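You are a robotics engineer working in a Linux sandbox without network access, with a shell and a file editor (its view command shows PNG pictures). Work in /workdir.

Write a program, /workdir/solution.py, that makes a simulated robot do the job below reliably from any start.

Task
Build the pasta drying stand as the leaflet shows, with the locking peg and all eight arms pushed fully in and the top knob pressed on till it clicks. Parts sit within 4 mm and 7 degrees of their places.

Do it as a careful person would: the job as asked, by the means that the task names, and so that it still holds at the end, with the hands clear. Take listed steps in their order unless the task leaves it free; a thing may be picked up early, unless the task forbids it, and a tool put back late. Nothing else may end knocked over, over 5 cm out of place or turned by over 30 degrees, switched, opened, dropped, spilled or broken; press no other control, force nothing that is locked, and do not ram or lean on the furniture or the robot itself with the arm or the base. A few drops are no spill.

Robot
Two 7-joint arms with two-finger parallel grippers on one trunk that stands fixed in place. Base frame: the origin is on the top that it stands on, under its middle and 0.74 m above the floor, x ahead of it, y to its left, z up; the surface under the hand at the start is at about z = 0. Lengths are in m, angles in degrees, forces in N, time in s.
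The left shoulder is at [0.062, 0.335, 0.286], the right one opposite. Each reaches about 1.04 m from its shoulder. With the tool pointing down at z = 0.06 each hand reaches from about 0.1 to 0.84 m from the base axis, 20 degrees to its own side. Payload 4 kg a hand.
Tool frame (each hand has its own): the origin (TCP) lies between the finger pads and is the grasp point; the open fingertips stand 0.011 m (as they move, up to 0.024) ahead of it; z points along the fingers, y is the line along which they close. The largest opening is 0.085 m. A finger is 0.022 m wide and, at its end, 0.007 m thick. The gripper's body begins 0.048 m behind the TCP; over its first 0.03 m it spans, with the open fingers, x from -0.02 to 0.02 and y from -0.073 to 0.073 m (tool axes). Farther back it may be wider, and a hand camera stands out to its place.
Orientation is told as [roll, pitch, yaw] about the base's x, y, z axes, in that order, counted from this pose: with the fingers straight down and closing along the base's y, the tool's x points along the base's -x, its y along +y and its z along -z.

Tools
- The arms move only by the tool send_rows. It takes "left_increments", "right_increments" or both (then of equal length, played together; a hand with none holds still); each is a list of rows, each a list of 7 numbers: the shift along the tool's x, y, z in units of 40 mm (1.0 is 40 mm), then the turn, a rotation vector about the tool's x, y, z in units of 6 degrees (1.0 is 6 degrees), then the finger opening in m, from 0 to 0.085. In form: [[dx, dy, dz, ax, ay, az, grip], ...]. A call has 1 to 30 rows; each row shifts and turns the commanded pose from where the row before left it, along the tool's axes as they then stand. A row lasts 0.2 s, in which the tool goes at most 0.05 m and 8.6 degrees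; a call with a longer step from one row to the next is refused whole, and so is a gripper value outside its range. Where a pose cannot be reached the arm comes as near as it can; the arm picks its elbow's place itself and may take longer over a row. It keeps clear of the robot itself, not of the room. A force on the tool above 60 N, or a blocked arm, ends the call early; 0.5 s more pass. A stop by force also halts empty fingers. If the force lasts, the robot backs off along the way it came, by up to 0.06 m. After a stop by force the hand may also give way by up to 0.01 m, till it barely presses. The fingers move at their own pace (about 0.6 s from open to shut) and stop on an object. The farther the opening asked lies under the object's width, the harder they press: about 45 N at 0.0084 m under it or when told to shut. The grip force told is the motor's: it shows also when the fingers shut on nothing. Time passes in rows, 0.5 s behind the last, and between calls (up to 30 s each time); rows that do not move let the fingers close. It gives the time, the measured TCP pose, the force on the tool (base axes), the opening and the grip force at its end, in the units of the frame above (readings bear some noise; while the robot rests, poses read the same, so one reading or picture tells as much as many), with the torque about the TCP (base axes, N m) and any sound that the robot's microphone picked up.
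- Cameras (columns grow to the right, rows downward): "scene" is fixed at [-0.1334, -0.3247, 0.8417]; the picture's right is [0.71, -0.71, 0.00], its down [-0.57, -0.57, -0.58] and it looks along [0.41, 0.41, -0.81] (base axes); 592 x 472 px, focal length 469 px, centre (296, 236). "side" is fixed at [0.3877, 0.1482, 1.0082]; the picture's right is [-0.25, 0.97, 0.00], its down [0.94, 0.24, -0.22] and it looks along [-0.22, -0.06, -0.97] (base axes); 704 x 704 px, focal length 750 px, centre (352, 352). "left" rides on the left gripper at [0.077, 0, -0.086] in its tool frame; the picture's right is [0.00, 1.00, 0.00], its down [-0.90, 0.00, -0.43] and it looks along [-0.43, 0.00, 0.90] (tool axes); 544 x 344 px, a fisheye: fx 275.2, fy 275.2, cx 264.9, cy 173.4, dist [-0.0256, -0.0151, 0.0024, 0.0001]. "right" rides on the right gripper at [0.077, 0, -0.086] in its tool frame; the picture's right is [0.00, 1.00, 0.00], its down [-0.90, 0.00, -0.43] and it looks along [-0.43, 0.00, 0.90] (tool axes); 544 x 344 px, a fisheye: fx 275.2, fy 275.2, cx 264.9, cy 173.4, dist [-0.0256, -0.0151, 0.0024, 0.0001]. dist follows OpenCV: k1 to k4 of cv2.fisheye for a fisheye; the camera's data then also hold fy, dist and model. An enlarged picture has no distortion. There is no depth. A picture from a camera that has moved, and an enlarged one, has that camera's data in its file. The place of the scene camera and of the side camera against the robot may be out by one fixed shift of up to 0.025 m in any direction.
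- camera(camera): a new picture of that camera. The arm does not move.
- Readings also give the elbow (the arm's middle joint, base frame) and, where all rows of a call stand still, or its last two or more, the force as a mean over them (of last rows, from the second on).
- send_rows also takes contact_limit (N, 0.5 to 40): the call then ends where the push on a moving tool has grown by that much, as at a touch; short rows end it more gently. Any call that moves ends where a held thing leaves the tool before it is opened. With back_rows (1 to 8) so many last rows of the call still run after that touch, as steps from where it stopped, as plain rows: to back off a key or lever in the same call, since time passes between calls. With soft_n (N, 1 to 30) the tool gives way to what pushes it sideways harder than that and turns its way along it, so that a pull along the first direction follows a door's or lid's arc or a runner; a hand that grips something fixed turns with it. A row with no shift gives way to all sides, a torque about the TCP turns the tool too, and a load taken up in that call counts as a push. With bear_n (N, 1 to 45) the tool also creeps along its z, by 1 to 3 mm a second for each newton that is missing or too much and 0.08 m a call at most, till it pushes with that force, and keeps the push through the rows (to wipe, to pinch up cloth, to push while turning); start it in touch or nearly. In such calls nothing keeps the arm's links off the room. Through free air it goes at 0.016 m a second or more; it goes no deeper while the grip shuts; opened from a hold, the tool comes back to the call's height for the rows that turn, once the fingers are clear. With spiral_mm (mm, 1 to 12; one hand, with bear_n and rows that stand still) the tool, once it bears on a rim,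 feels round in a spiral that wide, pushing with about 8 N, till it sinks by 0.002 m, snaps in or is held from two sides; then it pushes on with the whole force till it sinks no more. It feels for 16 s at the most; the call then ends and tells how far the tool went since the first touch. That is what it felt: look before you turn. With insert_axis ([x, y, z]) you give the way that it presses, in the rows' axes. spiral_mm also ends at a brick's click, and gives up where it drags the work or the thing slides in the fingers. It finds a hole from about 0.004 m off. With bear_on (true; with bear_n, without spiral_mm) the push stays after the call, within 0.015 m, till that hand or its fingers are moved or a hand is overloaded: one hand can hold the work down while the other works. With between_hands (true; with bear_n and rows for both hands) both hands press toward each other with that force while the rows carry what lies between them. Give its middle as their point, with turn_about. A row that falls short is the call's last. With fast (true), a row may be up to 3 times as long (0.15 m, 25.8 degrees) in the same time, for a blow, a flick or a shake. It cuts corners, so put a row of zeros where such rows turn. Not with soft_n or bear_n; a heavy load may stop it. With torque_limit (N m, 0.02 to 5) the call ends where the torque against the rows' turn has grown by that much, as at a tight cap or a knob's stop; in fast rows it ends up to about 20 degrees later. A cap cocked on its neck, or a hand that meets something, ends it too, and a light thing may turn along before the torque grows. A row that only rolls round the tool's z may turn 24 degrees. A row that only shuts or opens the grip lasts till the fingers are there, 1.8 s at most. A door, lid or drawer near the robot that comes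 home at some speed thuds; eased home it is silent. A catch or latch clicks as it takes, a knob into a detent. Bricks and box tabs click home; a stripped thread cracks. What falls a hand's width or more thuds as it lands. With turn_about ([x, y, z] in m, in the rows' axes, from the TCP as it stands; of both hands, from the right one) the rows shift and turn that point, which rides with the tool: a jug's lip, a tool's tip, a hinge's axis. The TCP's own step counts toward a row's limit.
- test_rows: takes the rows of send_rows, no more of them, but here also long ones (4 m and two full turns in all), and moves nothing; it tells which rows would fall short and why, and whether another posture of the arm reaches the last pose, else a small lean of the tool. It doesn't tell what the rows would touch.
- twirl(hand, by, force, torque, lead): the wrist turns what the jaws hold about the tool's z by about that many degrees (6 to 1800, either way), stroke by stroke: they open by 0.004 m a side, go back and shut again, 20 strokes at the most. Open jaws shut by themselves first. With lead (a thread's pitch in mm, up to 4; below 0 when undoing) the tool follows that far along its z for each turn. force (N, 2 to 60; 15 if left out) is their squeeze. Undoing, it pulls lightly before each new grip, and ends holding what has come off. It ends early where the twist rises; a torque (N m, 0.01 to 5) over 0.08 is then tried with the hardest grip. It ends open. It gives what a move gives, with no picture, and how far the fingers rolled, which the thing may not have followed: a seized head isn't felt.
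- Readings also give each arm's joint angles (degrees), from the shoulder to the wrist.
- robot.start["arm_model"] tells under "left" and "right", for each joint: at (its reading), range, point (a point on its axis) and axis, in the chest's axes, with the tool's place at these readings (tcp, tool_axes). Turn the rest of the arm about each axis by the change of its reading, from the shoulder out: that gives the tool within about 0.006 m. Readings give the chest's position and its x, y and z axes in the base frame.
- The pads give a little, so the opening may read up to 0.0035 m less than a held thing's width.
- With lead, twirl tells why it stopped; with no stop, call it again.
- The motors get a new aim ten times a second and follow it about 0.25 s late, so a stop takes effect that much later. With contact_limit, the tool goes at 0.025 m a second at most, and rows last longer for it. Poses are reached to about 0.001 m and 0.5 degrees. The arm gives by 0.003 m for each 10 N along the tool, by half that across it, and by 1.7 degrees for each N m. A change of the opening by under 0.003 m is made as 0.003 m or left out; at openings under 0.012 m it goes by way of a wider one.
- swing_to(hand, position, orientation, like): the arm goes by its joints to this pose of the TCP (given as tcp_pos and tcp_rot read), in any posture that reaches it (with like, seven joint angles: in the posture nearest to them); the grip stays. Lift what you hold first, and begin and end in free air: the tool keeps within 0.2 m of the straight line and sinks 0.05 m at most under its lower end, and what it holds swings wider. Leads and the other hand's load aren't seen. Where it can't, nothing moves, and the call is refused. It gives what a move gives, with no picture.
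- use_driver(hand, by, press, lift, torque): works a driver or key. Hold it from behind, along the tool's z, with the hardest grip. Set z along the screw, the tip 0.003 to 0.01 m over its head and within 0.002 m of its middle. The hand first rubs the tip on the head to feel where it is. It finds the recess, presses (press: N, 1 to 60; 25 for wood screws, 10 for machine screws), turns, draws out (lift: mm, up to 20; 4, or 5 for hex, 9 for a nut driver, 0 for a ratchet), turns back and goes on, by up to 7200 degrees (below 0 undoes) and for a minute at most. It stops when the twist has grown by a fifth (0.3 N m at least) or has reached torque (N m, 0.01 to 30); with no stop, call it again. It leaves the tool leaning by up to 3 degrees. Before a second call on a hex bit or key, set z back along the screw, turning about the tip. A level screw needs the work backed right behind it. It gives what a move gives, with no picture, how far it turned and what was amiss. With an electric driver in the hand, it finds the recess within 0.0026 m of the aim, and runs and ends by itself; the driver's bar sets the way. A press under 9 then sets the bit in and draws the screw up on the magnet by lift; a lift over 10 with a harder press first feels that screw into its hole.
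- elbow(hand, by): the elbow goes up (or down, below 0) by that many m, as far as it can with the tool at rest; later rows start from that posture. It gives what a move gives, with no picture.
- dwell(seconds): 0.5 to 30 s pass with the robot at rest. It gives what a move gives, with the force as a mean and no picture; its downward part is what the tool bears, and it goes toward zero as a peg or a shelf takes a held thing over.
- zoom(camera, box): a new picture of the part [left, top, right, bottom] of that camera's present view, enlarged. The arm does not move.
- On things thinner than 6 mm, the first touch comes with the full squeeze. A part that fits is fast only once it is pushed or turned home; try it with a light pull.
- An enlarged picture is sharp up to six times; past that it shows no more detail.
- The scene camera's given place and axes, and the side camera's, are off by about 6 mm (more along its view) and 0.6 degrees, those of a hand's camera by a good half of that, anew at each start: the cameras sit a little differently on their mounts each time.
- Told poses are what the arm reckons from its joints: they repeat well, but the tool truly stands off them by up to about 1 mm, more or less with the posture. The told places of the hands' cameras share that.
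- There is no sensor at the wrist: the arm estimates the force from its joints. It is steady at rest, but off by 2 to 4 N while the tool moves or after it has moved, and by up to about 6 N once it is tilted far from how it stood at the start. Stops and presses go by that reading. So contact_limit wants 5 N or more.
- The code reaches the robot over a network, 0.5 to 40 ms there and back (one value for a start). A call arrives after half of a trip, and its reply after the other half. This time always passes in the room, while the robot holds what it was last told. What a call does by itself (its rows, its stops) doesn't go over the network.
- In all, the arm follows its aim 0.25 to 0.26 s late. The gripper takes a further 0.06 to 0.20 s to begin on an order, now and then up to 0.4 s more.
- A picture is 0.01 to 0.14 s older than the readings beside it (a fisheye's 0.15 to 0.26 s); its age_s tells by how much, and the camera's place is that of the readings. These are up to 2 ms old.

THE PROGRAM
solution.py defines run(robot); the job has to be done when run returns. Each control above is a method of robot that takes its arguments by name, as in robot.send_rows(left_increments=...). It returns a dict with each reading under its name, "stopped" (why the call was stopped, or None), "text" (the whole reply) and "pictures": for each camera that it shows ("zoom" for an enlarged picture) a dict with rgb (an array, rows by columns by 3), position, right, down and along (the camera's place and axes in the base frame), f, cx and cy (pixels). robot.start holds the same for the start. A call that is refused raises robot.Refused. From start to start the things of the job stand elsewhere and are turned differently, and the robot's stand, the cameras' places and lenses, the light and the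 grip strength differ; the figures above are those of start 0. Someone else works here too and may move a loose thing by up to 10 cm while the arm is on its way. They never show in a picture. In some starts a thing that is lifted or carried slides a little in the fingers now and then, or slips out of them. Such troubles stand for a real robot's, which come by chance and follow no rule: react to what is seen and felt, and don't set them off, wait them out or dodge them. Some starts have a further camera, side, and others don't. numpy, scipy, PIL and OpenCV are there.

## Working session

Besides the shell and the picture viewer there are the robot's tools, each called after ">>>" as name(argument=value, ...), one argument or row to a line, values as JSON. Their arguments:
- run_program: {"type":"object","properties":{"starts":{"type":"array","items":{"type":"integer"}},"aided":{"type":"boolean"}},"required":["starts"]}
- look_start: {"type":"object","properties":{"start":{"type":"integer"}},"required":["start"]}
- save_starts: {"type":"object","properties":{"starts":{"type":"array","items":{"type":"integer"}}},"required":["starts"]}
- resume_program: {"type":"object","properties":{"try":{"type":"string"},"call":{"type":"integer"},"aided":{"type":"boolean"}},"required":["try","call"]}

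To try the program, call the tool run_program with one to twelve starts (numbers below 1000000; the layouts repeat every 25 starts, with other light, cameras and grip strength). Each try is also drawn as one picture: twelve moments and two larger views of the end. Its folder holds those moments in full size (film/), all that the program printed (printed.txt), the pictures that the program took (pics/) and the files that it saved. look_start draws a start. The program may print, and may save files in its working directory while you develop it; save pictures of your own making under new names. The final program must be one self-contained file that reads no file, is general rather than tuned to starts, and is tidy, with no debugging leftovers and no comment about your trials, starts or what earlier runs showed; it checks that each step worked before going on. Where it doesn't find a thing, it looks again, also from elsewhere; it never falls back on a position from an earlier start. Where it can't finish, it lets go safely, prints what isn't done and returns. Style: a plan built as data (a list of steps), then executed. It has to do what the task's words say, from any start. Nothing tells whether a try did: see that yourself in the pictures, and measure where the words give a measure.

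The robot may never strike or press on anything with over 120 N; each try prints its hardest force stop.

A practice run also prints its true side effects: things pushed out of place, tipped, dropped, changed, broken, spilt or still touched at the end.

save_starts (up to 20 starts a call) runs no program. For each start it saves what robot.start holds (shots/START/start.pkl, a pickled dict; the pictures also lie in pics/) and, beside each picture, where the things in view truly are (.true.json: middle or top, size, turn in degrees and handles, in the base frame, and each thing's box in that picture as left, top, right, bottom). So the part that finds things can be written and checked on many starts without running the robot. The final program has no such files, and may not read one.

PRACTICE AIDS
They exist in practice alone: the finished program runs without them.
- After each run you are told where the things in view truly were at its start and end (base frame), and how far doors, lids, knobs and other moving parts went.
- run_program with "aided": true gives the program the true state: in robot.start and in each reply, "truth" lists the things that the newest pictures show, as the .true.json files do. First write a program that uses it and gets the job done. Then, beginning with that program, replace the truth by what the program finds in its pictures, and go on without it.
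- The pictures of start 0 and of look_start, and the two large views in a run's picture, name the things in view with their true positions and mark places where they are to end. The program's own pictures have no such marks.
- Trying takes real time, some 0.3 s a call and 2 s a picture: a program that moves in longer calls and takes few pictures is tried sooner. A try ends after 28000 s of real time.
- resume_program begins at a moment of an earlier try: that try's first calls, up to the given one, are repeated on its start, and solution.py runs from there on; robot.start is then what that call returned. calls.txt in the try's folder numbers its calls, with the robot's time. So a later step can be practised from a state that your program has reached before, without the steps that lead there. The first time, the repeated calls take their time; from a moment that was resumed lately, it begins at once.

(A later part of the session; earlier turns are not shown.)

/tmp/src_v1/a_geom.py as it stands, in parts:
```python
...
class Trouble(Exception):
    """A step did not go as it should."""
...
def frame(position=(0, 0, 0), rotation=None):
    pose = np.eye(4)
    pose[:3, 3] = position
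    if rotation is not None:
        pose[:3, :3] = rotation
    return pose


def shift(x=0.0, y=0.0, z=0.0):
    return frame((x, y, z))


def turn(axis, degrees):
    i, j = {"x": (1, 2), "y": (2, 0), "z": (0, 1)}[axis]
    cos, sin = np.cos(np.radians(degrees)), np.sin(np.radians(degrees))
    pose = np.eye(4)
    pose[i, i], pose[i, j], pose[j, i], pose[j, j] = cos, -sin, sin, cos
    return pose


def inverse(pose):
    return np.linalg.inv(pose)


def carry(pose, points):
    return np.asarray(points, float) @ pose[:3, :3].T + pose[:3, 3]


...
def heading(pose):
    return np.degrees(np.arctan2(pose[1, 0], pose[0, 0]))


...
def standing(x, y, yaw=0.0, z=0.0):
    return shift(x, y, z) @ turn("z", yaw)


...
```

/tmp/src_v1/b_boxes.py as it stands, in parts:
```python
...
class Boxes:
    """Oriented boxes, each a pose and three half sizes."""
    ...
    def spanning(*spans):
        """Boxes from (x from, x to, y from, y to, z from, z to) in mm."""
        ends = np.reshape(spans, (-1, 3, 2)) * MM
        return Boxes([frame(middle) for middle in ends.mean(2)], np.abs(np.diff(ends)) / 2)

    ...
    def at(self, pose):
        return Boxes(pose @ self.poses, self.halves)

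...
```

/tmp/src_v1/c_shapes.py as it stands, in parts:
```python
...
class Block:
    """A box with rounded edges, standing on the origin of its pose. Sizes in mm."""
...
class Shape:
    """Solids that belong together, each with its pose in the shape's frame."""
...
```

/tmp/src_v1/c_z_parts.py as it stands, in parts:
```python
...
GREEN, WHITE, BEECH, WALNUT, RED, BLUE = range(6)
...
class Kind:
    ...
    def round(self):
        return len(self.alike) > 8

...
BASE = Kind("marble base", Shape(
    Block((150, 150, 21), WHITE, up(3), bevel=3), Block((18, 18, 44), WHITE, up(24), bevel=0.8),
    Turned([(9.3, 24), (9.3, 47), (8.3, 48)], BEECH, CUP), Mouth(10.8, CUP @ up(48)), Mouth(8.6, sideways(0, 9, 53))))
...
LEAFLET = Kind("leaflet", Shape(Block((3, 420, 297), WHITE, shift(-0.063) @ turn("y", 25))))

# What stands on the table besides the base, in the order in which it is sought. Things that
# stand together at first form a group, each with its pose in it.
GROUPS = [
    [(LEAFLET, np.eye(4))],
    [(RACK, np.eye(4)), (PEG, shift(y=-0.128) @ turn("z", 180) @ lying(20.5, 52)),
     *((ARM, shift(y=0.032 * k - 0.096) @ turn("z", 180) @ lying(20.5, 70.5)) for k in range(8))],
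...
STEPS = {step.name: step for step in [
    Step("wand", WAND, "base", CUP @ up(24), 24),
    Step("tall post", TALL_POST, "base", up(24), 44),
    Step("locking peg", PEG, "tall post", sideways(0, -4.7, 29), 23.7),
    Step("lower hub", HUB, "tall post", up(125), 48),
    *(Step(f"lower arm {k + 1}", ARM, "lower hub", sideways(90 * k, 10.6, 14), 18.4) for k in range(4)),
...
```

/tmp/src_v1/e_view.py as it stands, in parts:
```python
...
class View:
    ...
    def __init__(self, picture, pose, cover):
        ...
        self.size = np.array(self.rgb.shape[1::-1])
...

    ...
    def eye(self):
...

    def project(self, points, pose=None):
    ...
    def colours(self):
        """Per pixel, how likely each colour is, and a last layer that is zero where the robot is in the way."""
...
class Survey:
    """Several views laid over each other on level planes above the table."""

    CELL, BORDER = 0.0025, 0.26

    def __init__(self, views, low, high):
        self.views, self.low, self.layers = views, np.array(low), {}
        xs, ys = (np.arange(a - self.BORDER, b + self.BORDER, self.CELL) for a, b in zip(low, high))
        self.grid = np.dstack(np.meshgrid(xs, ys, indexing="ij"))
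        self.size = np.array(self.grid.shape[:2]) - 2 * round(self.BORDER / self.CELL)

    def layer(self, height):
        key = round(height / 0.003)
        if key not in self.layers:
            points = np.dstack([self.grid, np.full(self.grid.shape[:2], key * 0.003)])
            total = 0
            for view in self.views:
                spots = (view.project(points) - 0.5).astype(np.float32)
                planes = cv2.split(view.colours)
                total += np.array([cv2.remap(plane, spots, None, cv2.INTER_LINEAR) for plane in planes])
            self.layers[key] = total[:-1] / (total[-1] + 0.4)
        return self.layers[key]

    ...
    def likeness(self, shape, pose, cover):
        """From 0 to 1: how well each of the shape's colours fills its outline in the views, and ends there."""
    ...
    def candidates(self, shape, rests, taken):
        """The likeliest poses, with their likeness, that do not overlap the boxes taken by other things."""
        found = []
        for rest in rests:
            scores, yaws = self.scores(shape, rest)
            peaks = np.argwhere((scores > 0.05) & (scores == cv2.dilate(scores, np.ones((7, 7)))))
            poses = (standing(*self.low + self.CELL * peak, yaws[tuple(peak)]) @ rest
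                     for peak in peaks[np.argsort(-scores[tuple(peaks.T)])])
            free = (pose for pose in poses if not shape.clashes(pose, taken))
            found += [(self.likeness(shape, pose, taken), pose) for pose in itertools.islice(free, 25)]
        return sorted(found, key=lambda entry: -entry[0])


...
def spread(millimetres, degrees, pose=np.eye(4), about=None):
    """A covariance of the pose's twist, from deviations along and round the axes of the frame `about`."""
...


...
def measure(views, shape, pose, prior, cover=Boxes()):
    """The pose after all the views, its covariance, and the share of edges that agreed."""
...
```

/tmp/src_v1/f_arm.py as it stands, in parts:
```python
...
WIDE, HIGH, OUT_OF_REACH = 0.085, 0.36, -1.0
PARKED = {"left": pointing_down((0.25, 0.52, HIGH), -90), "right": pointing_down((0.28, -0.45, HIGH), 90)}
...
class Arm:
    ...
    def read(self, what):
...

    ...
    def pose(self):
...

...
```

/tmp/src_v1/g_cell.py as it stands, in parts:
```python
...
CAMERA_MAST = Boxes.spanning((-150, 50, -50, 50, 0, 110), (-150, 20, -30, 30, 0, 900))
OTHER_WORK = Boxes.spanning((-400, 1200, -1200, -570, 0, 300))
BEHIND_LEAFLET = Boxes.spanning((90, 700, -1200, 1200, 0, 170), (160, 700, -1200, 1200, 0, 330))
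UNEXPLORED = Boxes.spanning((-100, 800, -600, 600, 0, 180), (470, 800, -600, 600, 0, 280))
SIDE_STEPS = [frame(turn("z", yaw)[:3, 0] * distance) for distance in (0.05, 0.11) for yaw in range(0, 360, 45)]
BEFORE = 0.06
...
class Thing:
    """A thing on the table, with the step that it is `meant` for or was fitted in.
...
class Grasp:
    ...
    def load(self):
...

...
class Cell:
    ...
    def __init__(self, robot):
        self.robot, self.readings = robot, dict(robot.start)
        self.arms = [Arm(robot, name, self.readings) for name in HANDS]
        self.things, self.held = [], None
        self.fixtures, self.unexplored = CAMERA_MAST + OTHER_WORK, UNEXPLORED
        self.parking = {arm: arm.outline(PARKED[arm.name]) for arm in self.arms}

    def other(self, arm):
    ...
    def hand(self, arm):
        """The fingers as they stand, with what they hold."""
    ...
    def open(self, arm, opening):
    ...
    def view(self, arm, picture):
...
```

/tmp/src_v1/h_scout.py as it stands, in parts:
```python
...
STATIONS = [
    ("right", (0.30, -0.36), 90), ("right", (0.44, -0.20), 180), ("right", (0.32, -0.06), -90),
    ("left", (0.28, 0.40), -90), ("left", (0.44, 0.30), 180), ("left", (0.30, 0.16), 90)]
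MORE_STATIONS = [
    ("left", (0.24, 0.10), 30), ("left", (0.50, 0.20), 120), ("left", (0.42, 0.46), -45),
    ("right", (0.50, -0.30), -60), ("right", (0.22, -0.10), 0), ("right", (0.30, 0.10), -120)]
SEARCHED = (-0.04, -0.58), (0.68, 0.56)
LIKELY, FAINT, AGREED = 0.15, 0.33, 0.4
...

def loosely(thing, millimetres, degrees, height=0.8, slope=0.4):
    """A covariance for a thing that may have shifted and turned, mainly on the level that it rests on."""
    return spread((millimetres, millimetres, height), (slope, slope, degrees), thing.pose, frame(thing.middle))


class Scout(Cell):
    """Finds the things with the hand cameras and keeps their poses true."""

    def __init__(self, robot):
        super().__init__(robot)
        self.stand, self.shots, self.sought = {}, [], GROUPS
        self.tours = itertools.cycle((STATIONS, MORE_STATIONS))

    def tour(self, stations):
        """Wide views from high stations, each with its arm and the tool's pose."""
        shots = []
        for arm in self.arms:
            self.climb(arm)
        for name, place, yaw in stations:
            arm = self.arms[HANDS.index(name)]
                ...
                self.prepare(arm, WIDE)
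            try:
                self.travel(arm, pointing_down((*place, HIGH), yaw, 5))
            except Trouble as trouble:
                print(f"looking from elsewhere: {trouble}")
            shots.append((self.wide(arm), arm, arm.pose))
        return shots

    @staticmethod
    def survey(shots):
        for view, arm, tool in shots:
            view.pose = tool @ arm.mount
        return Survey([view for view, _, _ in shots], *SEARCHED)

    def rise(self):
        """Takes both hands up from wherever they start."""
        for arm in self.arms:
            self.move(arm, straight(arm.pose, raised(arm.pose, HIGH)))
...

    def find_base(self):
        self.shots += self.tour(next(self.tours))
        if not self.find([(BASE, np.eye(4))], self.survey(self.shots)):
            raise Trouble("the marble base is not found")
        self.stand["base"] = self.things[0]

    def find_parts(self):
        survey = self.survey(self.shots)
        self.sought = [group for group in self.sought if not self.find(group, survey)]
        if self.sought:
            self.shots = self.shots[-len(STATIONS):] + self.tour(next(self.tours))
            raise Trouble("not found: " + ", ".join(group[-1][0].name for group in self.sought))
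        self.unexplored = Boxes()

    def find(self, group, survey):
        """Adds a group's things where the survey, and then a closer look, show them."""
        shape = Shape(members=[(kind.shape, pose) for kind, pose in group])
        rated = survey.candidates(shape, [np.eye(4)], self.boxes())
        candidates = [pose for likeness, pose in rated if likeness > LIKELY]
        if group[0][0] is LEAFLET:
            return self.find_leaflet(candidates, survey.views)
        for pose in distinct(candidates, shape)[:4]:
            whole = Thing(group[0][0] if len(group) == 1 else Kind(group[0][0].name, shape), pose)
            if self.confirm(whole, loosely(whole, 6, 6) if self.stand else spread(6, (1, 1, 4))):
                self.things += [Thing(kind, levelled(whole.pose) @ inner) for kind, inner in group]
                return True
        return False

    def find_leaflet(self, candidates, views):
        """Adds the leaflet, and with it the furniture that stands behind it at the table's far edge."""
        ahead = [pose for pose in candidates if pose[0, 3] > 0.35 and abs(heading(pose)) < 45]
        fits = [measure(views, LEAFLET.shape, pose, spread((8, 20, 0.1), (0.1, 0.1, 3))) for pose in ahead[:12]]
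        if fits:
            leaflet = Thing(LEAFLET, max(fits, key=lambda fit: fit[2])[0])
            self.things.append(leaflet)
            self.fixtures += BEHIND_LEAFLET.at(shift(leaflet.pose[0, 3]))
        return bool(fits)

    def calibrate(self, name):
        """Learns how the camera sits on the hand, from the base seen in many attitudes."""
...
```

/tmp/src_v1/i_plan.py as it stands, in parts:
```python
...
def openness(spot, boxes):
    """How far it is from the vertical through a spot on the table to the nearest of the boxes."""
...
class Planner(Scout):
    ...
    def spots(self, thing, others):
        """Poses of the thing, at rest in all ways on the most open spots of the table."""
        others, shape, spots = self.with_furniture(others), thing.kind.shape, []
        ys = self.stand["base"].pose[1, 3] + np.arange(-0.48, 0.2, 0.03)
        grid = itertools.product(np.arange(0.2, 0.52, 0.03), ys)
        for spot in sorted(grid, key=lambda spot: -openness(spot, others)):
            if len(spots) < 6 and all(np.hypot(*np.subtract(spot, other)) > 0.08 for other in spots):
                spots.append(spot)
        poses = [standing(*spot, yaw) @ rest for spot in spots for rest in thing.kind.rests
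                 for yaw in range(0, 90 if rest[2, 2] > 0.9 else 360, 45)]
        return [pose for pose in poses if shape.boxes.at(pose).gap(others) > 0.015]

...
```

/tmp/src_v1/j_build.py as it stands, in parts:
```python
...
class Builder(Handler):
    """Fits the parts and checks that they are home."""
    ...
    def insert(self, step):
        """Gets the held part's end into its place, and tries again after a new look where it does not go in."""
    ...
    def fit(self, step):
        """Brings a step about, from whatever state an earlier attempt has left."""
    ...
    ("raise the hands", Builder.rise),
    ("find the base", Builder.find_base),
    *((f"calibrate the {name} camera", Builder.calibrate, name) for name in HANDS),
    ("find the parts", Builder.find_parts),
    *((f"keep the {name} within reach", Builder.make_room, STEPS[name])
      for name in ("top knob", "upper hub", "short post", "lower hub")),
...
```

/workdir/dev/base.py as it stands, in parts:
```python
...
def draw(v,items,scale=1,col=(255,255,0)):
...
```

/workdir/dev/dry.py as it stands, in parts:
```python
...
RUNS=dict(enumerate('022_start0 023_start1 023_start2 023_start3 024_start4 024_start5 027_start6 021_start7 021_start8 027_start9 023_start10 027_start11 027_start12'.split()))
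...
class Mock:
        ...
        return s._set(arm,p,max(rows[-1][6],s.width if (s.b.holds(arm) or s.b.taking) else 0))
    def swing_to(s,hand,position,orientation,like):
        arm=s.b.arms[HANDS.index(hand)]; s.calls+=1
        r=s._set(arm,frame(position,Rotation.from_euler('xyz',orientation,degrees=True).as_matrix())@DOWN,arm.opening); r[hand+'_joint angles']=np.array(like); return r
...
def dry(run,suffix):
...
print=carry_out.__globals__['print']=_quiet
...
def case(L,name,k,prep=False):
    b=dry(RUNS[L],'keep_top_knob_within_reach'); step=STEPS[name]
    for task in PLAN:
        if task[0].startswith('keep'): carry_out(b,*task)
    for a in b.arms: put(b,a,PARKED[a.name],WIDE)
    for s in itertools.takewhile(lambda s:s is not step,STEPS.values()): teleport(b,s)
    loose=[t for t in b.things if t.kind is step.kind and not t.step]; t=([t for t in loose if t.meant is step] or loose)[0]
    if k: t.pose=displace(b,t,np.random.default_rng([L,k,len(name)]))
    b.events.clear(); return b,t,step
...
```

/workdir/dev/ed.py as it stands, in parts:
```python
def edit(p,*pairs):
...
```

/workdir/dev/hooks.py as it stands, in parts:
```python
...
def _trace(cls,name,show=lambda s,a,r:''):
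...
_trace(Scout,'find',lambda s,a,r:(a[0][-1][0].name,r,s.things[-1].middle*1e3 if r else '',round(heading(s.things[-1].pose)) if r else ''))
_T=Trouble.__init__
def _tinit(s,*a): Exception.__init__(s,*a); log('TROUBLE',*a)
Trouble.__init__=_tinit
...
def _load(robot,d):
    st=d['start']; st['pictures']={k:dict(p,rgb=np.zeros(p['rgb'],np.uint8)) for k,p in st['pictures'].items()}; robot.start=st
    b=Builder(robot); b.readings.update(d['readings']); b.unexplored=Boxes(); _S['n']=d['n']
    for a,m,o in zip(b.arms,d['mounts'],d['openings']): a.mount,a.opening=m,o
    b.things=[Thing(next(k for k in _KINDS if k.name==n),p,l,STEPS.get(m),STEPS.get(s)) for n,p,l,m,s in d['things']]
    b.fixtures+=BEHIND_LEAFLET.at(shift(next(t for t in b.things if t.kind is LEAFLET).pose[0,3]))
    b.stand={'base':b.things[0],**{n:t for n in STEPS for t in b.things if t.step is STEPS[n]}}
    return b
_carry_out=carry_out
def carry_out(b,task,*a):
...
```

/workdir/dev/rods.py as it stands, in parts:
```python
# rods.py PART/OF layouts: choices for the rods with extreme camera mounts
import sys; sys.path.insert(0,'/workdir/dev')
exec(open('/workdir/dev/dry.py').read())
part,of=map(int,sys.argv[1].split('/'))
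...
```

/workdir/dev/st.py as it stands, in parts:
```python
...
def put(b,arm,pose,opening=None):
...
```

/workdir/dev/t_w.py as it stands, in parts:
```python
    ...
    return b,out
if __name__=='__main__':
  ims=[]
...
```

```bash
cd /workdir/dev && PYTHONPATH=. python3 - <<'E'
from ed import *
edit('g_cell.py',
('''OTHER_WORK = Boxes.spanning((-400, 1200, -1200, -570, 0, 300))
BEHIND_LEAFLET = Boxes.spanning((90, 700, -1200, 1200, 0, 170), (160, 700, -1200, 1200, 0, 330))
UNEXPLORED = Boxes.spanning((-100, 800, -600, 600, 0, 180), (470, 800, -600, 600, 0, 280))
''','''LOW_THINGS = Boxes.spanning((-100, 800, -600, 600, 0, 180))
TALL_THINGS = Boxes.spanning((200, 800, -600, 600, 0, 280))
ROUND_LEAFLET = Boxes.spanning((-30, 160, -240, 240, 0, 285))
BEHIND_LEAFLET = Boxes.spanning((90, 700, -1200, 1200, 0, 170), (160, 700, -1200, 1200, 0, 330))
OTHER_WORK = Boxes.spanning((-800, 300, -800, 0, 0, 300))
'''),
('self.fixtures, self.unexplored = CAMERA_MAST + OTHER_WORK, UNEXPLORED','self.fixtures, self.unexplored = CAMERA_MAST, LOW_THINGS + TALL_THINGS'))
edit('e_view.py',
('''    """Several views laid over each other on level planes above the table."""''','''    """Several views laid over each other on level planes above a rectangle in the desk's frame."""'''),
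('''    def __init__(self, views, low, high):
        self.views, self.low, self.layers = views, np.array(low), {}''','''    def __init__(self, views, desk, low, high):
        self.views, self.desk, self.low, self.layers = views, desk, np.array(low), {}'''),
('points = np.dstack([self.grid, np.full(self.grid.shape[:2], key * 0.003)])','points = carry(self.desk, np.dstack([self.grid, np.full(self.grid.shape[:2], key * 0.003)]))'),
('poses = (standing(*self.low','poses = (self.desk @ standing(*self.low'))
edit('h_scout.py',
('SEARCHED = (-0.04, -0.58), (0.68, 0.56)','SEARCHED = (-0.62, -0.66), (0.12, 0.38)'),
('''    """Finds the things with the hand cameras and keeps their poses true."""
''','''    """Finds the things with the hand cameras and keeps their poses true.

    The table may stand askew to the robot. Its frame, `desk`, is turned as the leaflet is, and has its origin in
    line with the leaflet, behind the base.
    """
'''),
('''        self.tours = itertools.cycle((STATIONS, MORE_STATIONS))
''','''        self.tours = itertools.cycle((STATIONS, MORE_STATIONS))
        self.desk, self.leaflet = shift(0.56, 0.14), None
'''),
('''    @staticmethod
    def survey(shots):''','''    def survey(self, shots):'''),
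('return Survey([view for view, _, _ in shots], *SEARCHED)','return Survey([view for view, _, _ in shots], self.desk, *SEARCHED)'),
('''    def find_base(self):
        self.shots += self.tour(next(self.tours))
        if not self.find([(BASE, np.eye(4))], self.survey(self.shots)):
            raise Trouble("the marble base is not found")
        self.stand["base"] = self.things[0]
''','''    def look_round(self):
        self.shots = self.shots[-len(STATIONS):] + self.tour(next(self.tours))

    def find_leaflet(self):
        """Finds the leaflet that faces the robot, and with it the desk's frame and the furniture."""
        survey = self.survey(self.shots)
        rated = survey.candidates(LEAFLET.shape, LEAFLET.rests, Boxes())
        facing = [pose for likeness, pose in rated if likeness > LIKELY and faces_robot(pose)]
        fits = [measure(survey.views, LEAFLET.shape, pose, spread((8, 20, 0.1), (0.1, 0.1, 3))) for pose in facing[:12]]
        if not fits:
            self.look_round()
            raise Trouble("the leaflet is not found")
        self.leaflet = Thing(LEAFLET, max(fits, key=lambda fit: fit[2])[0])
        self.things = [*self.stand.values(), self.leaflet]
        self.unexplored = LOW_THINGS + ROUND_LEAFLET.at(self.leaflet.pose)
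        self.furnish()

    def furnish(self):
        """Places the furniture behind the leaflet, and the work on the right of this one, beyond the right arm."""
        aside = carry(inverse(self.leaflet.pose), self.stand["base"].middle)[1] if self.stand else 0.2
        self.desk = self.leaflet.pose @ shift(y=aside)
        border = min(-0.68, carry(inverse(self.desk), self.arms[1].chain.points[1])[1] - 0.12)
        self.fixtures = CAMERA_MAST + BEHIND_LEAFLET.at(self.desk) + OTHER_WORK.at(self.desk @ shift(y=border))

    def find_base(self):
        if not self.find([(BASE, np.eye(4))], self.survey(self.shots)):
            self.look_round()
            raise Trouble("the marble base is not found")
        self.stand["base"] = self.things[-1]
'''),
('''            self.shots = self.shots[-len(STATIONS):] + self.tour(next(self.tours))
            raise Trouble("not found: "''','''            self.look_round()
            raise Trouble("not found: "'''),
('''        if group[0][0] is LEAFLET:
            return self.find_leaflet(candidates, survey.views)
''',''),
('''    def find_leaflet(self, candidates, views):
        """Adds the leaflet, and with it the furniture that stands behind it at the table's far edge."""
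        ahead = [pose for pose in candidates if pose[0, 3] > 0.35 and abs(heading(pose)) < 45]
        fits = [measure(views, LEAFLET.shape, pose, spread((8, 20, 0.1), (0.1, 0.1, 3))) for pose in ahead[:12]]
        if fits:
            leaflet = Thing(LEAFLET, max(fits, key=lambda fit: fit[2])[0])
            self.things.append(leaflet)
            self.fixtures += BEHIND_LEAFLET.at(shift(leaflet.pose[0, 3]))
        return bool(fits)

''',''),
('''def loosely(''','''def faces_robot(leaflet):
    """Whether the robot stands before a leaflet at this pose and is turned toward it."""
    x, y, _ = inverse(leaflet)[:3, 3]
    return x < -0.2 and abs(y) < 0.5 and abs(heading(leaflet)) < 80


def loosely('''))
edit('c_z_parts.py',
('''# What stands on the table besides the base, in''','''# What stands on the table besides the leaflet and the base, in'''),
('''in the order in which it is sought. Things that
# stand together''','''in the order in which it is sought.
# Things that stand together'''),
('''    [(LEAFLET, np.eye(4))],
''',''))
edit('i_plan.py',
('''        ys = self.stand["base"].pose[1, 3] + np.arange(-0.48, 0.2, 0.03)
        grid = itertools.product(np.arange(0.2, 0.52, 0.03), ys)
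        for spot in sorted(grid, key=lambda spot: -openness(spot, others)):''',
'''        grid = carry(self.desk, list(itertools.product(np.arange(0, -0.5, -0.03), np.arange(-0.48, 0.2, 0.03), [0])))
        for spot in sorted(grid[grid[:, 0] > 0.19, :2], key=lambda spot: -openness(spot, others)):'''),
('poses = [standing(*spot, yaw) @ rest','poses = [standing(*spot, heading(self.desk) + yaw) @ rest'))
edit('j_build.py',
('''    ("find the base", Builder.find_base),
''','''    ("look over the table", Builder.look_round),
    ("find the leaflet", Builder.find_leaflet),
    ("find the base", Builder.find_base),
'''),
('''    ("find the parts", Builder.find_parts),
''','''    ("measure the leaflet", Builder.find_leaflet),
    ("find the parts", Builder.find_parts),
'''))
for f in('/workdir/dev/st.py','/workdir/dev/hooks.py'):
    edit(f,('''    b.fixtures+=BEHIND_LEAFLET.at(shift(next(t for t in b.things if t.kind is LEAFLET).pose[0,3]))
''',''),("for t in b.things if t.step is STEPS[n]}}\n","for t in b.things if t.step is STEPS[n]}}\n    b.leaflet=next(t for t in b.things if t.kind is LEAFLET); b.furnish()\n"))
edit('/workdir/dev/hooks.py',("_T=Trouble.__init__\n","_trace(Scout,'find_leaflet',lambda s,a,r:(s.leaflet.pose[:2,3]*1e3,round(heading(s.leaflet.pose),1)))\n_T=Trouble.__init__\n"))
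E
cat > /tmp/leaf.py <<'E'
import sys,json; sys.path.insert(0,'/workdir/dev')
exec(open('/workdir/dev/dry.py').read())
def shots(b,run,k=0):
    out=[]
    fs=sorted(f for f in glob.glob(f'/workdir/runs/{run}/pics/*.png') if f.endswith(('left.png','right.png')) and '/000_' not in f)[k:k+6]
    for f in fs:
        arm=b.arms[f.endswith('right.png')]; d=json.load(open(f[:-3]+'json')); d['rgb']=cv2.imread(f)[:,:,::-1].copy()
        cam=frame(d['position'],Rotation.from_matrix(np.c_[d['right'],d['down'],d['along']]).as_matrix())
        arm.mount=arm.lens.pose; put(b,b.other(arm),PARKED[b.other(arm).name],WIDE); put(b,arm,cam@inverse(arm.mount),WIDE)
        v=b.view(arm,d); v.cover+=b.hand(arm).at(arm.pose); out.append((v,arm,arm.pose))
    return out
if __name__=='__main__':
  R={**{L:RUNS[L] for L in range(13)},**{k:'037_start%d'%k for k in(13,14,15,16)}}
  for L in list(R)[::-1][int(sys.argv[1])::2]:
    b=load(RUNS[L if L<13 else 0],'keep_top_knob_within_reach'); known=b.leaflet.pose; b.desk=shift(.56,.14); t=time.process_time()
    s=b.survey(shots(b,R[L])); rated=s.candidates(LEAFLET.shape,LEAFLET.rests,Boxes())
    facing=[(l,p) for l,p in rated if l>LIKELY and faces_robot(p)][:12]
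    fits=sorted([(measure(s.views,LEAFLET.shape,p,spread((8,20,.1),(.1,.1,3))),l) for l,p in facing],key=lambda f:-f[0][2])
    print(L,len(facing),'known',(known[:2,3]*1e3).round(),round(heading(known)),'|',' '.join('(%.0f %.0f %.0f s%.2f l%.2f)'%(*f[0][:2,3]*1e3,heading(f[0]),f[2],l) for f,l in fits[:5]),'%.0fs'%(time.process_time()-t),real=1)
E
export OMP_NUM_THREADS=1; python3 /tmp/leaf.py 0 > /tmp/o0 2>&1 & python3 /tmp/leaf.py 1 > /tmp/o1 2>&1; wait; cat /tmp/o0 /tmp/o1
```

```text
16 4 known [497.  25.] 3 | (420 -114 -46 s0.21 l0.22) (403 -114 -48 s0.20 l0.19) (416 78 1 s0.15 l0.18) (421 -70 -47 s0.13 l0.28) 4s
14 12 known [497.  25.] 3 | (548 -178 3 s0.36 l0.33) (548 -178 3 s0.36 l0.37) (548 -178 3 s0.36 l0.29) (550 -229 3 s0.26 l0.26) (541 -124 3 s0.25 l0.29) 4s
12 9 known [ 485. -146.] -8 | (486 -151 -8 s0.27 l0.38) (486 -151 -8 s0.27 l0.24) (486 -151 -8 s0.27 l0.26) (494 -86 -8 s0.23 l0.28) (507 8 -7 s0.22 l0.23) 4s
10 12 known [ 502. -165.] -1 | (500 -173 -1 s0.19 l0.36) (499 -173 -1 s0.19 l0.27) (517 -431 2 s0.19 l0.29) (497 -304 -1 s0.15 l0.27) (507 22 -3 s0.15 l0.27) 4s
8 12 known [ 504. -107.] -2 | (501 -107 -2 s0.35 l0.44) (501 -107 -2 s0.35 l0.29) (502 -107 -2 s0.35 l0.28) (506 -39 -1 s0.30 l0.29) (506 -40 -1 s0.29 l0.31) 4s
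6 8 known [ 457. -151.] -7 | (456 -152 -6 s0.29 l0.25) (483 -149 -8 s0.23 l0.18) (450 -208 -6 s0.21 l0.25) (447 -157 -9 s0.19 l0.33) (471 -211 1 s0.19 l0.18) 4s
4 7 known [480. -40.] -3 | (477 -43 -2 s0.29 l0.26) (478 -36 -3 s0.28 l0.23) (477 -37 -3 s0.28 l0.35) (477 -37 -3 s0.28 l0.24) (486 -49 -9 s0.22 l0.26) 4s
2 6 known [449. -60.] -1 | (445 6 -1 s0.27 l0.25) (444 -66 -1 s0.27 l0.25) (445 -56 -0 s0.25 l0.31) (445 -57 -0 s0.25 l0.25) (463 -62 -5 s0.24 l0.23) 4s
0 6 known [497.  25.] 3 | (503 28 4 s0.35 l0.20) (503 28 4 s0.35 l0.30) (507 -36 5 s0.24 l0.24) (498 102 4 s0.24 l0.24) (458 213 65 s0.16 l0.17) 4s
15 9 known [497.  25.] 3 | (518 -177 -12 s0.31 l0.41) (518 -177 -12 s0.31 l0.27) (530 -113 -11 s0.28 l0.31) (504 -410 -0 s0.22 l0.20) (490 -311 -12 s0.22 l0.25) 4s
13 9 known [497.  25.] 3 | (491 -172 2 s0.28 l0.35) (493 -221 3 s0.24 l0.27) (497 -323 2 s0.22 l0.23) (487 -62 3 s0.22 l0.26) (497 -301 2 s0.21 l0.23) 4s
11 7 known [549. -92.] -3 | (546 -91 -2 s0.40 l0.24) (546 -91 -2 s0.40 l0.46) (546 -91 -2 s0.40 l0.30) (548 -13 -2 s0.31 l0.30) (544 -131 -2 s0.28 l0.27) 4s
9 12 known [530.   2.] 7 | (530 0 7 s0.35 l0.37) (520 92 7 s0.25 l0.27) (522 73 6 s0.23 l0.24) (529 -6 5 s0.23 l0.30) (518 99 7 s0.23 l0.26) 4s
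7 12 known [537.  17.] -1 | (536 17 -0 s0.31 l0.39) (536 17 -0 s0.30 l0.30) (537 94 -0 s0.22 l0.30) (535 43 -0 s0.22 l0.26) (537 182 -1 s0.21 l0.19) 4s
5 10 known [ 545. -112.] 2 | (541 -113 2 s0.39 l0.47) (538 -47 2 s0.33 l0.32) (543 -169 3 s0.31 l0.29) (539 -58 2 s0.31 l0.35) (535 43 2 s0.25 l0.28) 4s
3 6 known [499. -57.] 0 | (502 -55 -0 s0.35 l0.26) (502 -55 -0 s0.34 l0.33) (503 24 -0 s0.28 l0.28) (503 24 -0 s0.26 l0.18) (502 -120 -0 s0.25 l0.25) 4s
1 11 known [ 539. -172.] 5 | (533 -171 5 s0.37 l0.27) (533 -171 5 s0.37 l0.43) (537 -224 5 s0.27 l0.28) (537 -223 5 s0.27 l0.26) (542 -275 5 s0.22 l0.25) 4s
```

```bash
cd /workdir && cat > /tmp/leaf2.py <<'E'
__name__='x'; exec(open('/tmp/leaf.py').read())
b=load(RUNS[0],'keep_top_knob_within_reach'); b.desk=shift(.56,.14)
s=b.survey(shots(b,'037_start16'))
rated=s.candidates(LEAFLET.shape,LEAFLET.rests,Boxes())
print([('%.2f'%l,(p[:2,3]*1e3).round().tolist(),round(heading(p))) for l,p in rated],real=1)
for g in (standing(.373,-.108,-45),standing(.38,-.12,-47),standing(.36,-.10,-46)):
    f=measure(s.views,LEAFLET.shape,g,spread((8,20,.1),(.1,.1,3))); print(f[0][:2,3]*1e3,heading(f[0]),f[2],s.likeness(LEAFLET.shape,f[0],Boxes()),real=1)
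ims=[draw(v,[(LEAFLET.shape,f[0])]) for v in s.views]
cv2.imwrite('/tmp/a.png',np.vstack([np.hstack(ims[i:i+3]) for i in (0,3)]+[np.hstack([cv2.cvtColor((v.colours[...,WHITE]*255).astype(np.uint8),8) for v in s.views[i:i+3]]) for i in(0,3)]))
E
OMP_NUM_THREADS=1 python3 /tmp/leaf2.py; sed -n 1,60p src/c_shapes.py
```

```text
[('0.32', [-12.0, 480.0], 135), ('0.32', [23.0, 515.0], 135), ('0.31', [-37.0, 455.0], 135), ('0.29', [-47.0, 445.0], 135), ('0.28', [398.0, -98.0], -48), ('0.26', [-60.0, 432.0], 135), ('0.22', [415.0, -103.0], -53), ('0.20', [285.0, 248.0], -142), ('0.19', [395.0, -110.0], -43), ('0.18', [410.0, 70.0], 0), ('0.14', [30.0, 445.0], -55), ('0.14', [365.0, -163.0], -45), ('0.12', [43.0, 428.0], -50), ('0.12', [455.0, -225.0], 135), ('0.11', [415.0, -115.0], -48), ('0.11', [518.0, 73.0], 32), ('0.10', [423.0, -258.0], 135), ('0.07', [420.0, -450.0], -70), ('0.06', [478.0, -428.0], -72), ('0.06', [433.0, -442.0], -67), ('0.04', [592.0, -270.0], -38), ('0.04', [520.0, -368.0], -35), ('0.04', [558.0, -318.0], -38), ('0.03', [428.0, -360.0], 140), ('0.03', [675.0, -175.0], -45)]
[406.87 -83.81] -46.72833167584038 0.1738578447407681 0.22515511289520007
[407.02 -83.88] -46.75611414214193 0.17320876962065843 0.22740608477675547
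[395.42 -94.99] -47.449510782704024 0.17435253403006268 0.2577967345717847


# ---------------------------------------------------------------- solids
# Each has a pose on its part, a colour, a box round it, points of its skin with their normals,
# and edges(eye): points on the edges seen from an eye, with the edges' directions.

class Block:
    """A box with rounded edges, standing on the origin of its pose. Sizes in mm."""

    def __init__(self, size, colour, pose=np.eye(4), bevel=0.6):
        half, self.bevel = np.array(size) * MM / 2, bevel * MM
        self.pose, self.colour, self.box = pose @ shift(z=half[2]), colour, Boxes(np.eye(4), half)
        samples, skin, axes = [], [], np.eye(3)
        for axis, a, b in itertools.product(range(3), (-1, 1), (-1, 1)):
            one, two = a * axes[(axis + 1) % 3], b * axes[(axis + 2) % 3]
            for t in np.linspace(-0.85, 0.85, int(np.clip(half[axis] / 0.002, 5, 20))):
                samples.append(((one + two) * (half - self.bevel) + axes[axis] * t * half, axes[axis], one, two))
            for t in np.linspace(-0.7, 0.7, 2 + int(half[axis] / 0.025)):
                skin += [((normal + axes[axis] * t) * half + other * np.maximum(half - 0.003, 0), normal)
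                         for normal, other in ((one, two), (two, one)) if np.abs(normal) @ half > 0.002]
        self.samples, self.skin = np.swapaxes(samples, 0, 1), np.swapaxes(skin, 0, 1)

    def edges(self, eye):
        points, along, first, second = self.samples
        sight = unit(eye - points)
        one, two = (first * sight).sum(1) > 0.02, (second * sight).sum(1) > 0.02
        outward = unit(np.cross(along, sight))
        outward *= np.sign((outward * (first + second)).sum(1))[:, None]
        outward[one & two] = unit(first + second)[one & two]
        return (points + self.bevel * outward)[one | two], along[one | two]


class Turned:
    """A convex solid of revolution about the z of its pose, from (radius, height) pairs in mm."""

    def __init__(self, profile, colour, pose=np.eye(4)):
        self.pose, self.colour, self.profile = pose, colour, np.array(profile, float) * MM
        radius, low, high = self.profile[:, 0].max(), self.profile[0, 1], self.profile[-1, 1]
        self.box = Boxes(shift(z=(low + high) / 2), (radius, radius, (high - low) / 2))
        step = np.diff(self.profile, axis=0)
        self.slopes = np.r_[[[0, -1]], unit(np.c_[step[:, 1], -step[:, 0]]), [[0, 1]]]
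        angles = np.linspace(0, 2 * np.pi, 24, endpoint=False)
        self.spokes = np.c_[np.cos(angles), np.sin(angles), 0 * angles]
        skin = [((0, 0, low), (0, 0, -1)), ((0, 0, high), (0, 0, 1))] * 2
        for height in np.linspace(low + 0.004, high - 0.004, 2 + int((high - low) / 0.03)):
            skin += [(spoke * np.interp(height, *self.profile.T[::-1]) + (0, 0, height), spoke)
                     for spoke in self.spokes[::3]]
        self.skin = np.swapaxes(skin, 0, 1)

    def edges(self, eye):
        points, along = [], []
        for k, (radius, height) in enumerate(self.profile):
            ring = self.spokes * radius + [0, 0, height]
            below, above = (((self.spokes * slope[0] + [0, 0, slope[1]]) * (eye - ring)).sum(1) > 0
                            for slope in self.slopes[k:k + 2])
            seen = below | above if k in (0, len(self.profile) - 1) else below ^ above
            points.append(ring[seen])
            along.append(np.cross([0, 0, 1], self.spokes[seen]))
        for slope, low, high in zip(self.slopes[1:-1], self.profile, self.profile[1:]):
            cos = (low[0] - slope[1] * (eye[2] - low[1]) / slope[0]) / max(np.hypot(*eye[:2]), 1e-6)
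```

View /tmp/a.png

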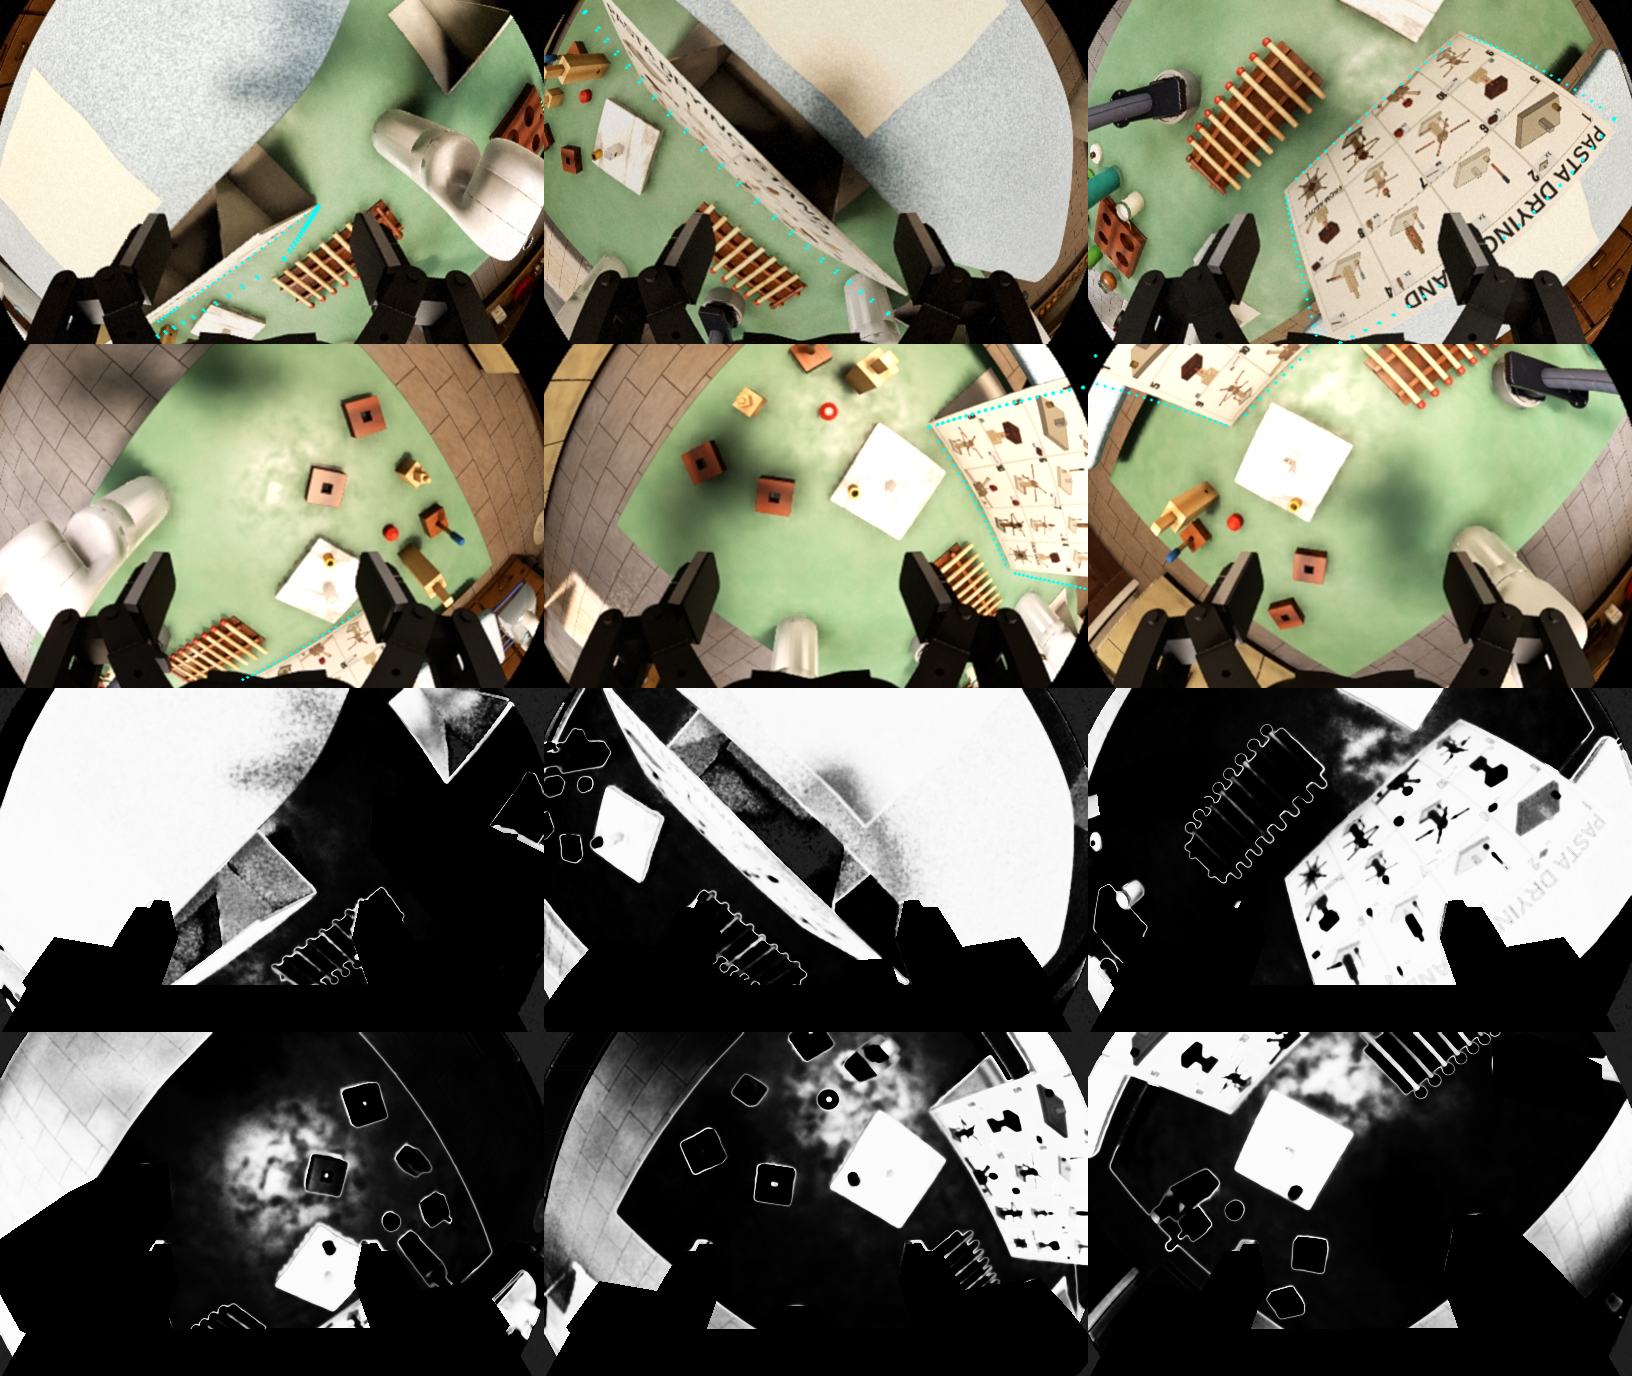

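```bash
cd /workdir && cat > /tmp/leaf3.py <<'E'
__name__='x'; exec(open('/tmp/leaf.py').read())
from scipy.optimize import least_squares
b=load(RUNS[0],'keep_top_knob_within_reach'); b.desk=shift(.56,.14)
s=b.survey(shots(b,'037_start16')); V=s.views
obs=[(2,'br',(199,193)),(2,'bl',(374,33)),(2,'tl',(526,135)),(2,'tr',(236,335)),(1,'tl',(62,3)),(1,'tr',(366,292)),(4,'bl',(388,81)),(4,'br',(469,223)),(5,'bl',(142,81))]
def pts(p):
    x,y,h,w,l,lean,z=p; T=standing(x,y,h)@shift(-.063,0,z)@turn('y',lean)
    return {k:carry(T,(0,(1 if k[1]=='l' else -1)*w/2,l*(k[0]=='t'))) for k in('bl','br','tl','tr')}
r=least_squares(lambda p:np.r_[np.concatenate([V[i].project(pts(p)[k])-u for i,k,u in obs]),p[6]*300],[.395,-.095,-47,.42,.297,25,0],x_scale=[.01,.01,1,.01,.01,1,.01])
print(r.x*[1e3,1e3,1,1e3,1e3,1,1e3],r.fun,real=1)
E
OMP_NUM_THREADS=1 python3 /tmp/leaf3.py
```

```text
[ 396.73 -103.68  -47.32  428.31  286.93   28.63   -2.94] [-1.25  2.2   1.48  4.49 -7.97 -6.6   5.19 12.02  2.86 -4.84 -6.92  2.5  -0.8   0.13 -2.08  3.96  2.58  0.04 -0.88]
```

```bash
cd /workdir && cat > /tmp/leaf4.py <<'E'
__name__='x'; exec(open('/tmp/leaf.py').read())
D=[]
for L in (0,1,3,5,7,8,9,11,12,16):
    b=load(RUNS[L if L<13 else 0],'keep_top_knob_within_reach'); known=b.leaflet.pose if L<13 else standing(.396,-.1,-47.3); mounts={a:a.mount for a in b.arms}
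    sh=shots(b,RUNS[L] if L<13 else '037_start16')
    for v,a,t in sh:
        if L<13: v.pose=t@mounts[a]
    D.append((known,[v for v,_,_ in sh]))
for lean,length,width in list(itertools.product((24,26,28,30),(280,288,297),(412,420)))[int(sys.argv[1])::2]:
    S=Shape(Block((3,width,length),WHITE,shift(-.063)@turn('y',lean)))
    r=[measure(V[::-1],S,k,spread((5,8,.1),(.1,.1,1)))[2] for k,V in D]
    print(lean,length,width,np.array(r),'%.3f'%np.mean(r),real=1)
E
export OMP_NUM_THREADS=1; python3 /tmp/leaf4.py 0 > /tmp/o0 2>&1 & python3 /tmp/leaf4.py 1 > /tmp/o1 2>&1; wait; sort /tmp/o0 /tmp/o1
```

```text
24 280 412 [0.26 0.3  0.27 0.34 0.26 0.3  0.25 0.29 0.3  0.23] 0.279
24 280 420 [0.35 0.38 0.28 0.37 0.33 0.25 0.29 0.33 0.32 0.26] 0.316
24 288 412 [0.32 0.29 0.32 0.36 0.31 0.22 0.34 0.29 0.29 0.22] 0.294
24 288 420 [0.29 0.37 0.32 0.39 0.36 0.33 0.34 0.33 0.31 0.22] 0.326
24 297 412 [0.28 0.36 0.28 0.36 0.32 0.32 0.35 0.31 0.31 0.24] 0.313
24 297 420 [0.34 0.41 0.31 0.4  0.38 0.34 0.36 0.35 0.33 0.25] 0.347
26 280 412 [0.32 0.38 0.29 0.39 0.34 0.33 0.32 0.33 0.32 0.27] 0.330
26 280 420 [0.41 0.43 0.37 0.46 0.42 0.38 0.38 0.4  0.36 0.28] 0.391
26 288 412 [0.28 0.39 0.34 0.37 0.35 0.32 0.33 0.32 0.32 0.26] 0.330
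26 288 420 [0.37 0.44 0.37 0.45 0.43 0.36 0.39 0.39 0.36 0.26] 0.382
26 297 412 [0.34 0.41 0.38 0.4  0.36 0.38 0.36 0.33 0.35 0.26] 0.354
26 297 420 [0.42 0.46 0.4  0.47 0.43 0.4  0.41 0.41 0.38 0.27] 0.406
28 280 412 [0.42 0.44 0.4  0.43 0.4  0.4  0.4  0.41 0.35 0.32] 0.397
28 280 420 [0.54 0.51 0.48 0.55 0.54 0.49 0.53 0.52 0.44 0.32] 0.492
28 288 412 [0.42 0.42 0.39 0.41 0.37 0.38 0.4  0.38 0.35 0.33] 0.385
28 288 420 [0.52 0.49 0.47 0.53 0.51 0.47 0.53 0.49 0.43 0.34] 0.478
28 297 412 [0.43 0.44 0.39 0.43 0.4  0.41 0.42 0.42 0.36 0.32] 0.402
28 297 420 [0.55 0.51 0.47 0.55 0.54 0.32 0.53 0.52 0.44 0.34] 0.476
30 280 412 [0.43 0.48 0.43 0.5  0.43 0.46 0.44 0.49 0.39 0.32] 0.438
30 280 420 [0.57 0.54 0.54 0.62 0.54 0.58 0.59 0.54 0.47 0.35] 0.534
30 288 412 [0.4  0.46 0.39 0.44 0.39 0.41 0.41 0.45 0.36 0.33] 0.405
30 288 420 [0.53 0.53 0.5  0.56 0.52 0.34 0.54 0.51 0.45 0.36] 0.485
30 297 412 [0.46 0.48 0.44 0.49 0.43 0.48 0.44 0.5  0.39 0.32] 0.442
30 297 420 [0.58 0.55 0.55 0.61 0.55 0.6  0.58 0.55 0.48 0.34] 0.538
```

```bash
cd /workdir && sed -i 's/itertools.product((24,26,28,30),(280,288,297),(412,420))/itertools.product((29,30,31,32),(276,280,284,297),(420,424))/' /tmp/leaf4.py
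export OMP_NUM_THREADS=1; python3 /tmp/leaf4.py 0 > /tmp/o0 2>&1 & python3 /tmp/leaf4.py 1 > /tmp/o1 2>&1; wait; sort /tmp/o0 /tmp/o1
```

```text
29 276 420 [0.47 0.44 0.42 0.53 0.54 0.34 0.4  0.53 0.46 0.36] 0.449
29 276 424 [0.41 0.46 0.4  0.5  0.53 0.39 0.34 0.42 0.48 0.38] 0.431
29 280 420 [0.58 0.56 0.56 0.63 0.58 0.57 0.6  0.57 0.49 0.36] 0.550
29 280 424 [0.5  0.55 0.53 0.59 0.57 0.55 0.55 0.53 0.51 0.36] 0.526
29 284 420 [0.54 0.53 0.54 0.57 0.56 0.53 0.57 0.55 0.48 0.36] 0.523
29 284 424 [0.45 0.52 0.49 0.54 0.55 0.51 0.51 0.51 0.49 0.36] 0.492
29 297 420 [0.59 0.56 0.56 0.62 0.58 0.35 0.58 0.58 0.49 0.36] 0.527
29 297 424 [0.51 0.55 0.52 0.59 0.56 0.57 0.52 0.54 0.52 0.4 ] 0.527
30 276 420 [0.37 0.51 0.4  0.53 0.5  0.52 0.29 0.5  0.43 0.36] 0.442
30 276 424 [0.4  0.53 0.42 0.52 0.51 0.53 0.3  0.44 0.47 0.42] 0.453
30 280 420 [0.57 0.54 0.54 0.62 0.54 0.58 0.59 0.54 0.47 0.35] 0.534
30 280 424 [0.5  0.4  0.53 0.6  0.55 0.56 0.52 0.47 0.51 0.4 ] 0.504
30 284 420 [0.53 0.53 0.5  0.57 0.51 0.55 0.54 0.52 0.45 0.34] 0.505
30 284 424 [0.42 0.41 0.49 0.55 0.52 0.54 0.48 0.45 0.48 0.39] 0.473
30 297 420 [0.58 0.55 0.55 0.61 0.55 0.6  0.58 0.55 0.48 0.34] 0.538
30 297 424 [0.51 0.35 0.53 0.6  0.55 0.59 0.5  0.48 0.51 0.38] 0.500
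31 276 420 [0.48 0.39 0.44 0.46 0.46 0.39 0.22 0.41 0.38 0.33] 0.396
31 276 424 [0.43 0.4  0.4  0.38 0.46 0.42 0.36 0.4  0.34 0.29] 0.388
31 280 420 [0.47 0.47 0.44 0.56 0.49 0.49 0.5  0.44 0.39 0.32] 0.457
31 280 424 [0.42 0.38 0.42 0.5  0.44 0.46 0.44 0.42 0.36 0.3 ] 0.415
31 284 420 [0.45 0.47 0.37 0.51 0.47 0.46 0.48 0.41 0.38 0.31] 0.431
31 284 424 [0.41 0.36 0.41 0.45 0.42 0.43 0.42 0.4  0.35 0.31] 0.396
31 297 420 [0.48 0.5  0.45 0.52 0.51 0.5  0.51 0.45 0.39 0.31] 0.461
31 297 424 [0.43 0.34 0.43 0.52 0.45 0.48 0.45 0.43 0.36 0.31] 0.420
32 276 420 [0.36 0.4  0.39 0.46 0.41 0.38 0.28 0.39 0.34 0.29] 0.370
32 276 424 [0.33 0.39 0.34 0.45 0.39 0.38 0.37 0.32 0.29 0.3 ] 0.355
32 280 420 [0.4  0.43 0.35 0.49 0.45 0.41 0.43 0.44 0.34 0.29] 0.403
32 280 424 [0.38 0.44 0.3  0.47 0.43 0.41 0.41 0.42 0.31 0.29] 0.386
32 284 420 [0.37 0.4  0.36 0.44 0.43 0.39 0.41 0.41 0.34 0.3 ] 0.385
32 284 424 [0.3  0.37 0.31 0.43 0.41 0.37 0.39 0.38 0.31 0.31] 0.358
32 297 420 [0.45 0.33 0.35 0.5  0.47 0.47 0.43 0.45 0.38 0.29] 0.412
32 297 424 [0.42 0.29 0.37 0.48 0.44 0.46 0.42 0.43 0.35 0.3 ] 0.396
```

```bash
cd /workdir && cat > /tmp/leaf5.py <<'E'
__name__='x'; exec(open('/tmp/leaf.py').read())
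rows=[]
for L in (5,7,16):
    b=load(RUNS[L if L<13 else 0],'keep_top_knob_within_reach'); known=b.leaflet.pose if L<13 else standing(.396,-.1,-47.3); mounts={a:a.mount for a in b.arms}
    sh=shots(b,RUNS[L] if L<13 else '037_start16')
    for v,a,t in sh:
        if L<13: v.pose=t@mounts[a]
    V=[v for v,_,_ in sh]
    S=Shape(Block((3,420,280),WHITE,shift(-.063)@turn('y',29.5))); p,_,s=measure(V[::-1],S,known,spread((5,8,.1),(.1,.1,1))); print(L,(inverse(known)@p)[:3,3]*1e3,s,real=1)
    rows.append(np.hstack([draw(V[i],[(S,p)]) for i in(1,2,4)]))
cv2.imwrite('/tmp/a.png',np.vstack(rows))
E
OMP_NUM_THREADS=1 python3 /tmp/leaf5.py
```

```text
5 [-1.86  0.73  0.07] 0.6367706523932025
7 [-0.23  0.79  0.04] 0.5705145695719563
16 [ 2.78  7.94 -0.  ] 0.3770334252100044
```

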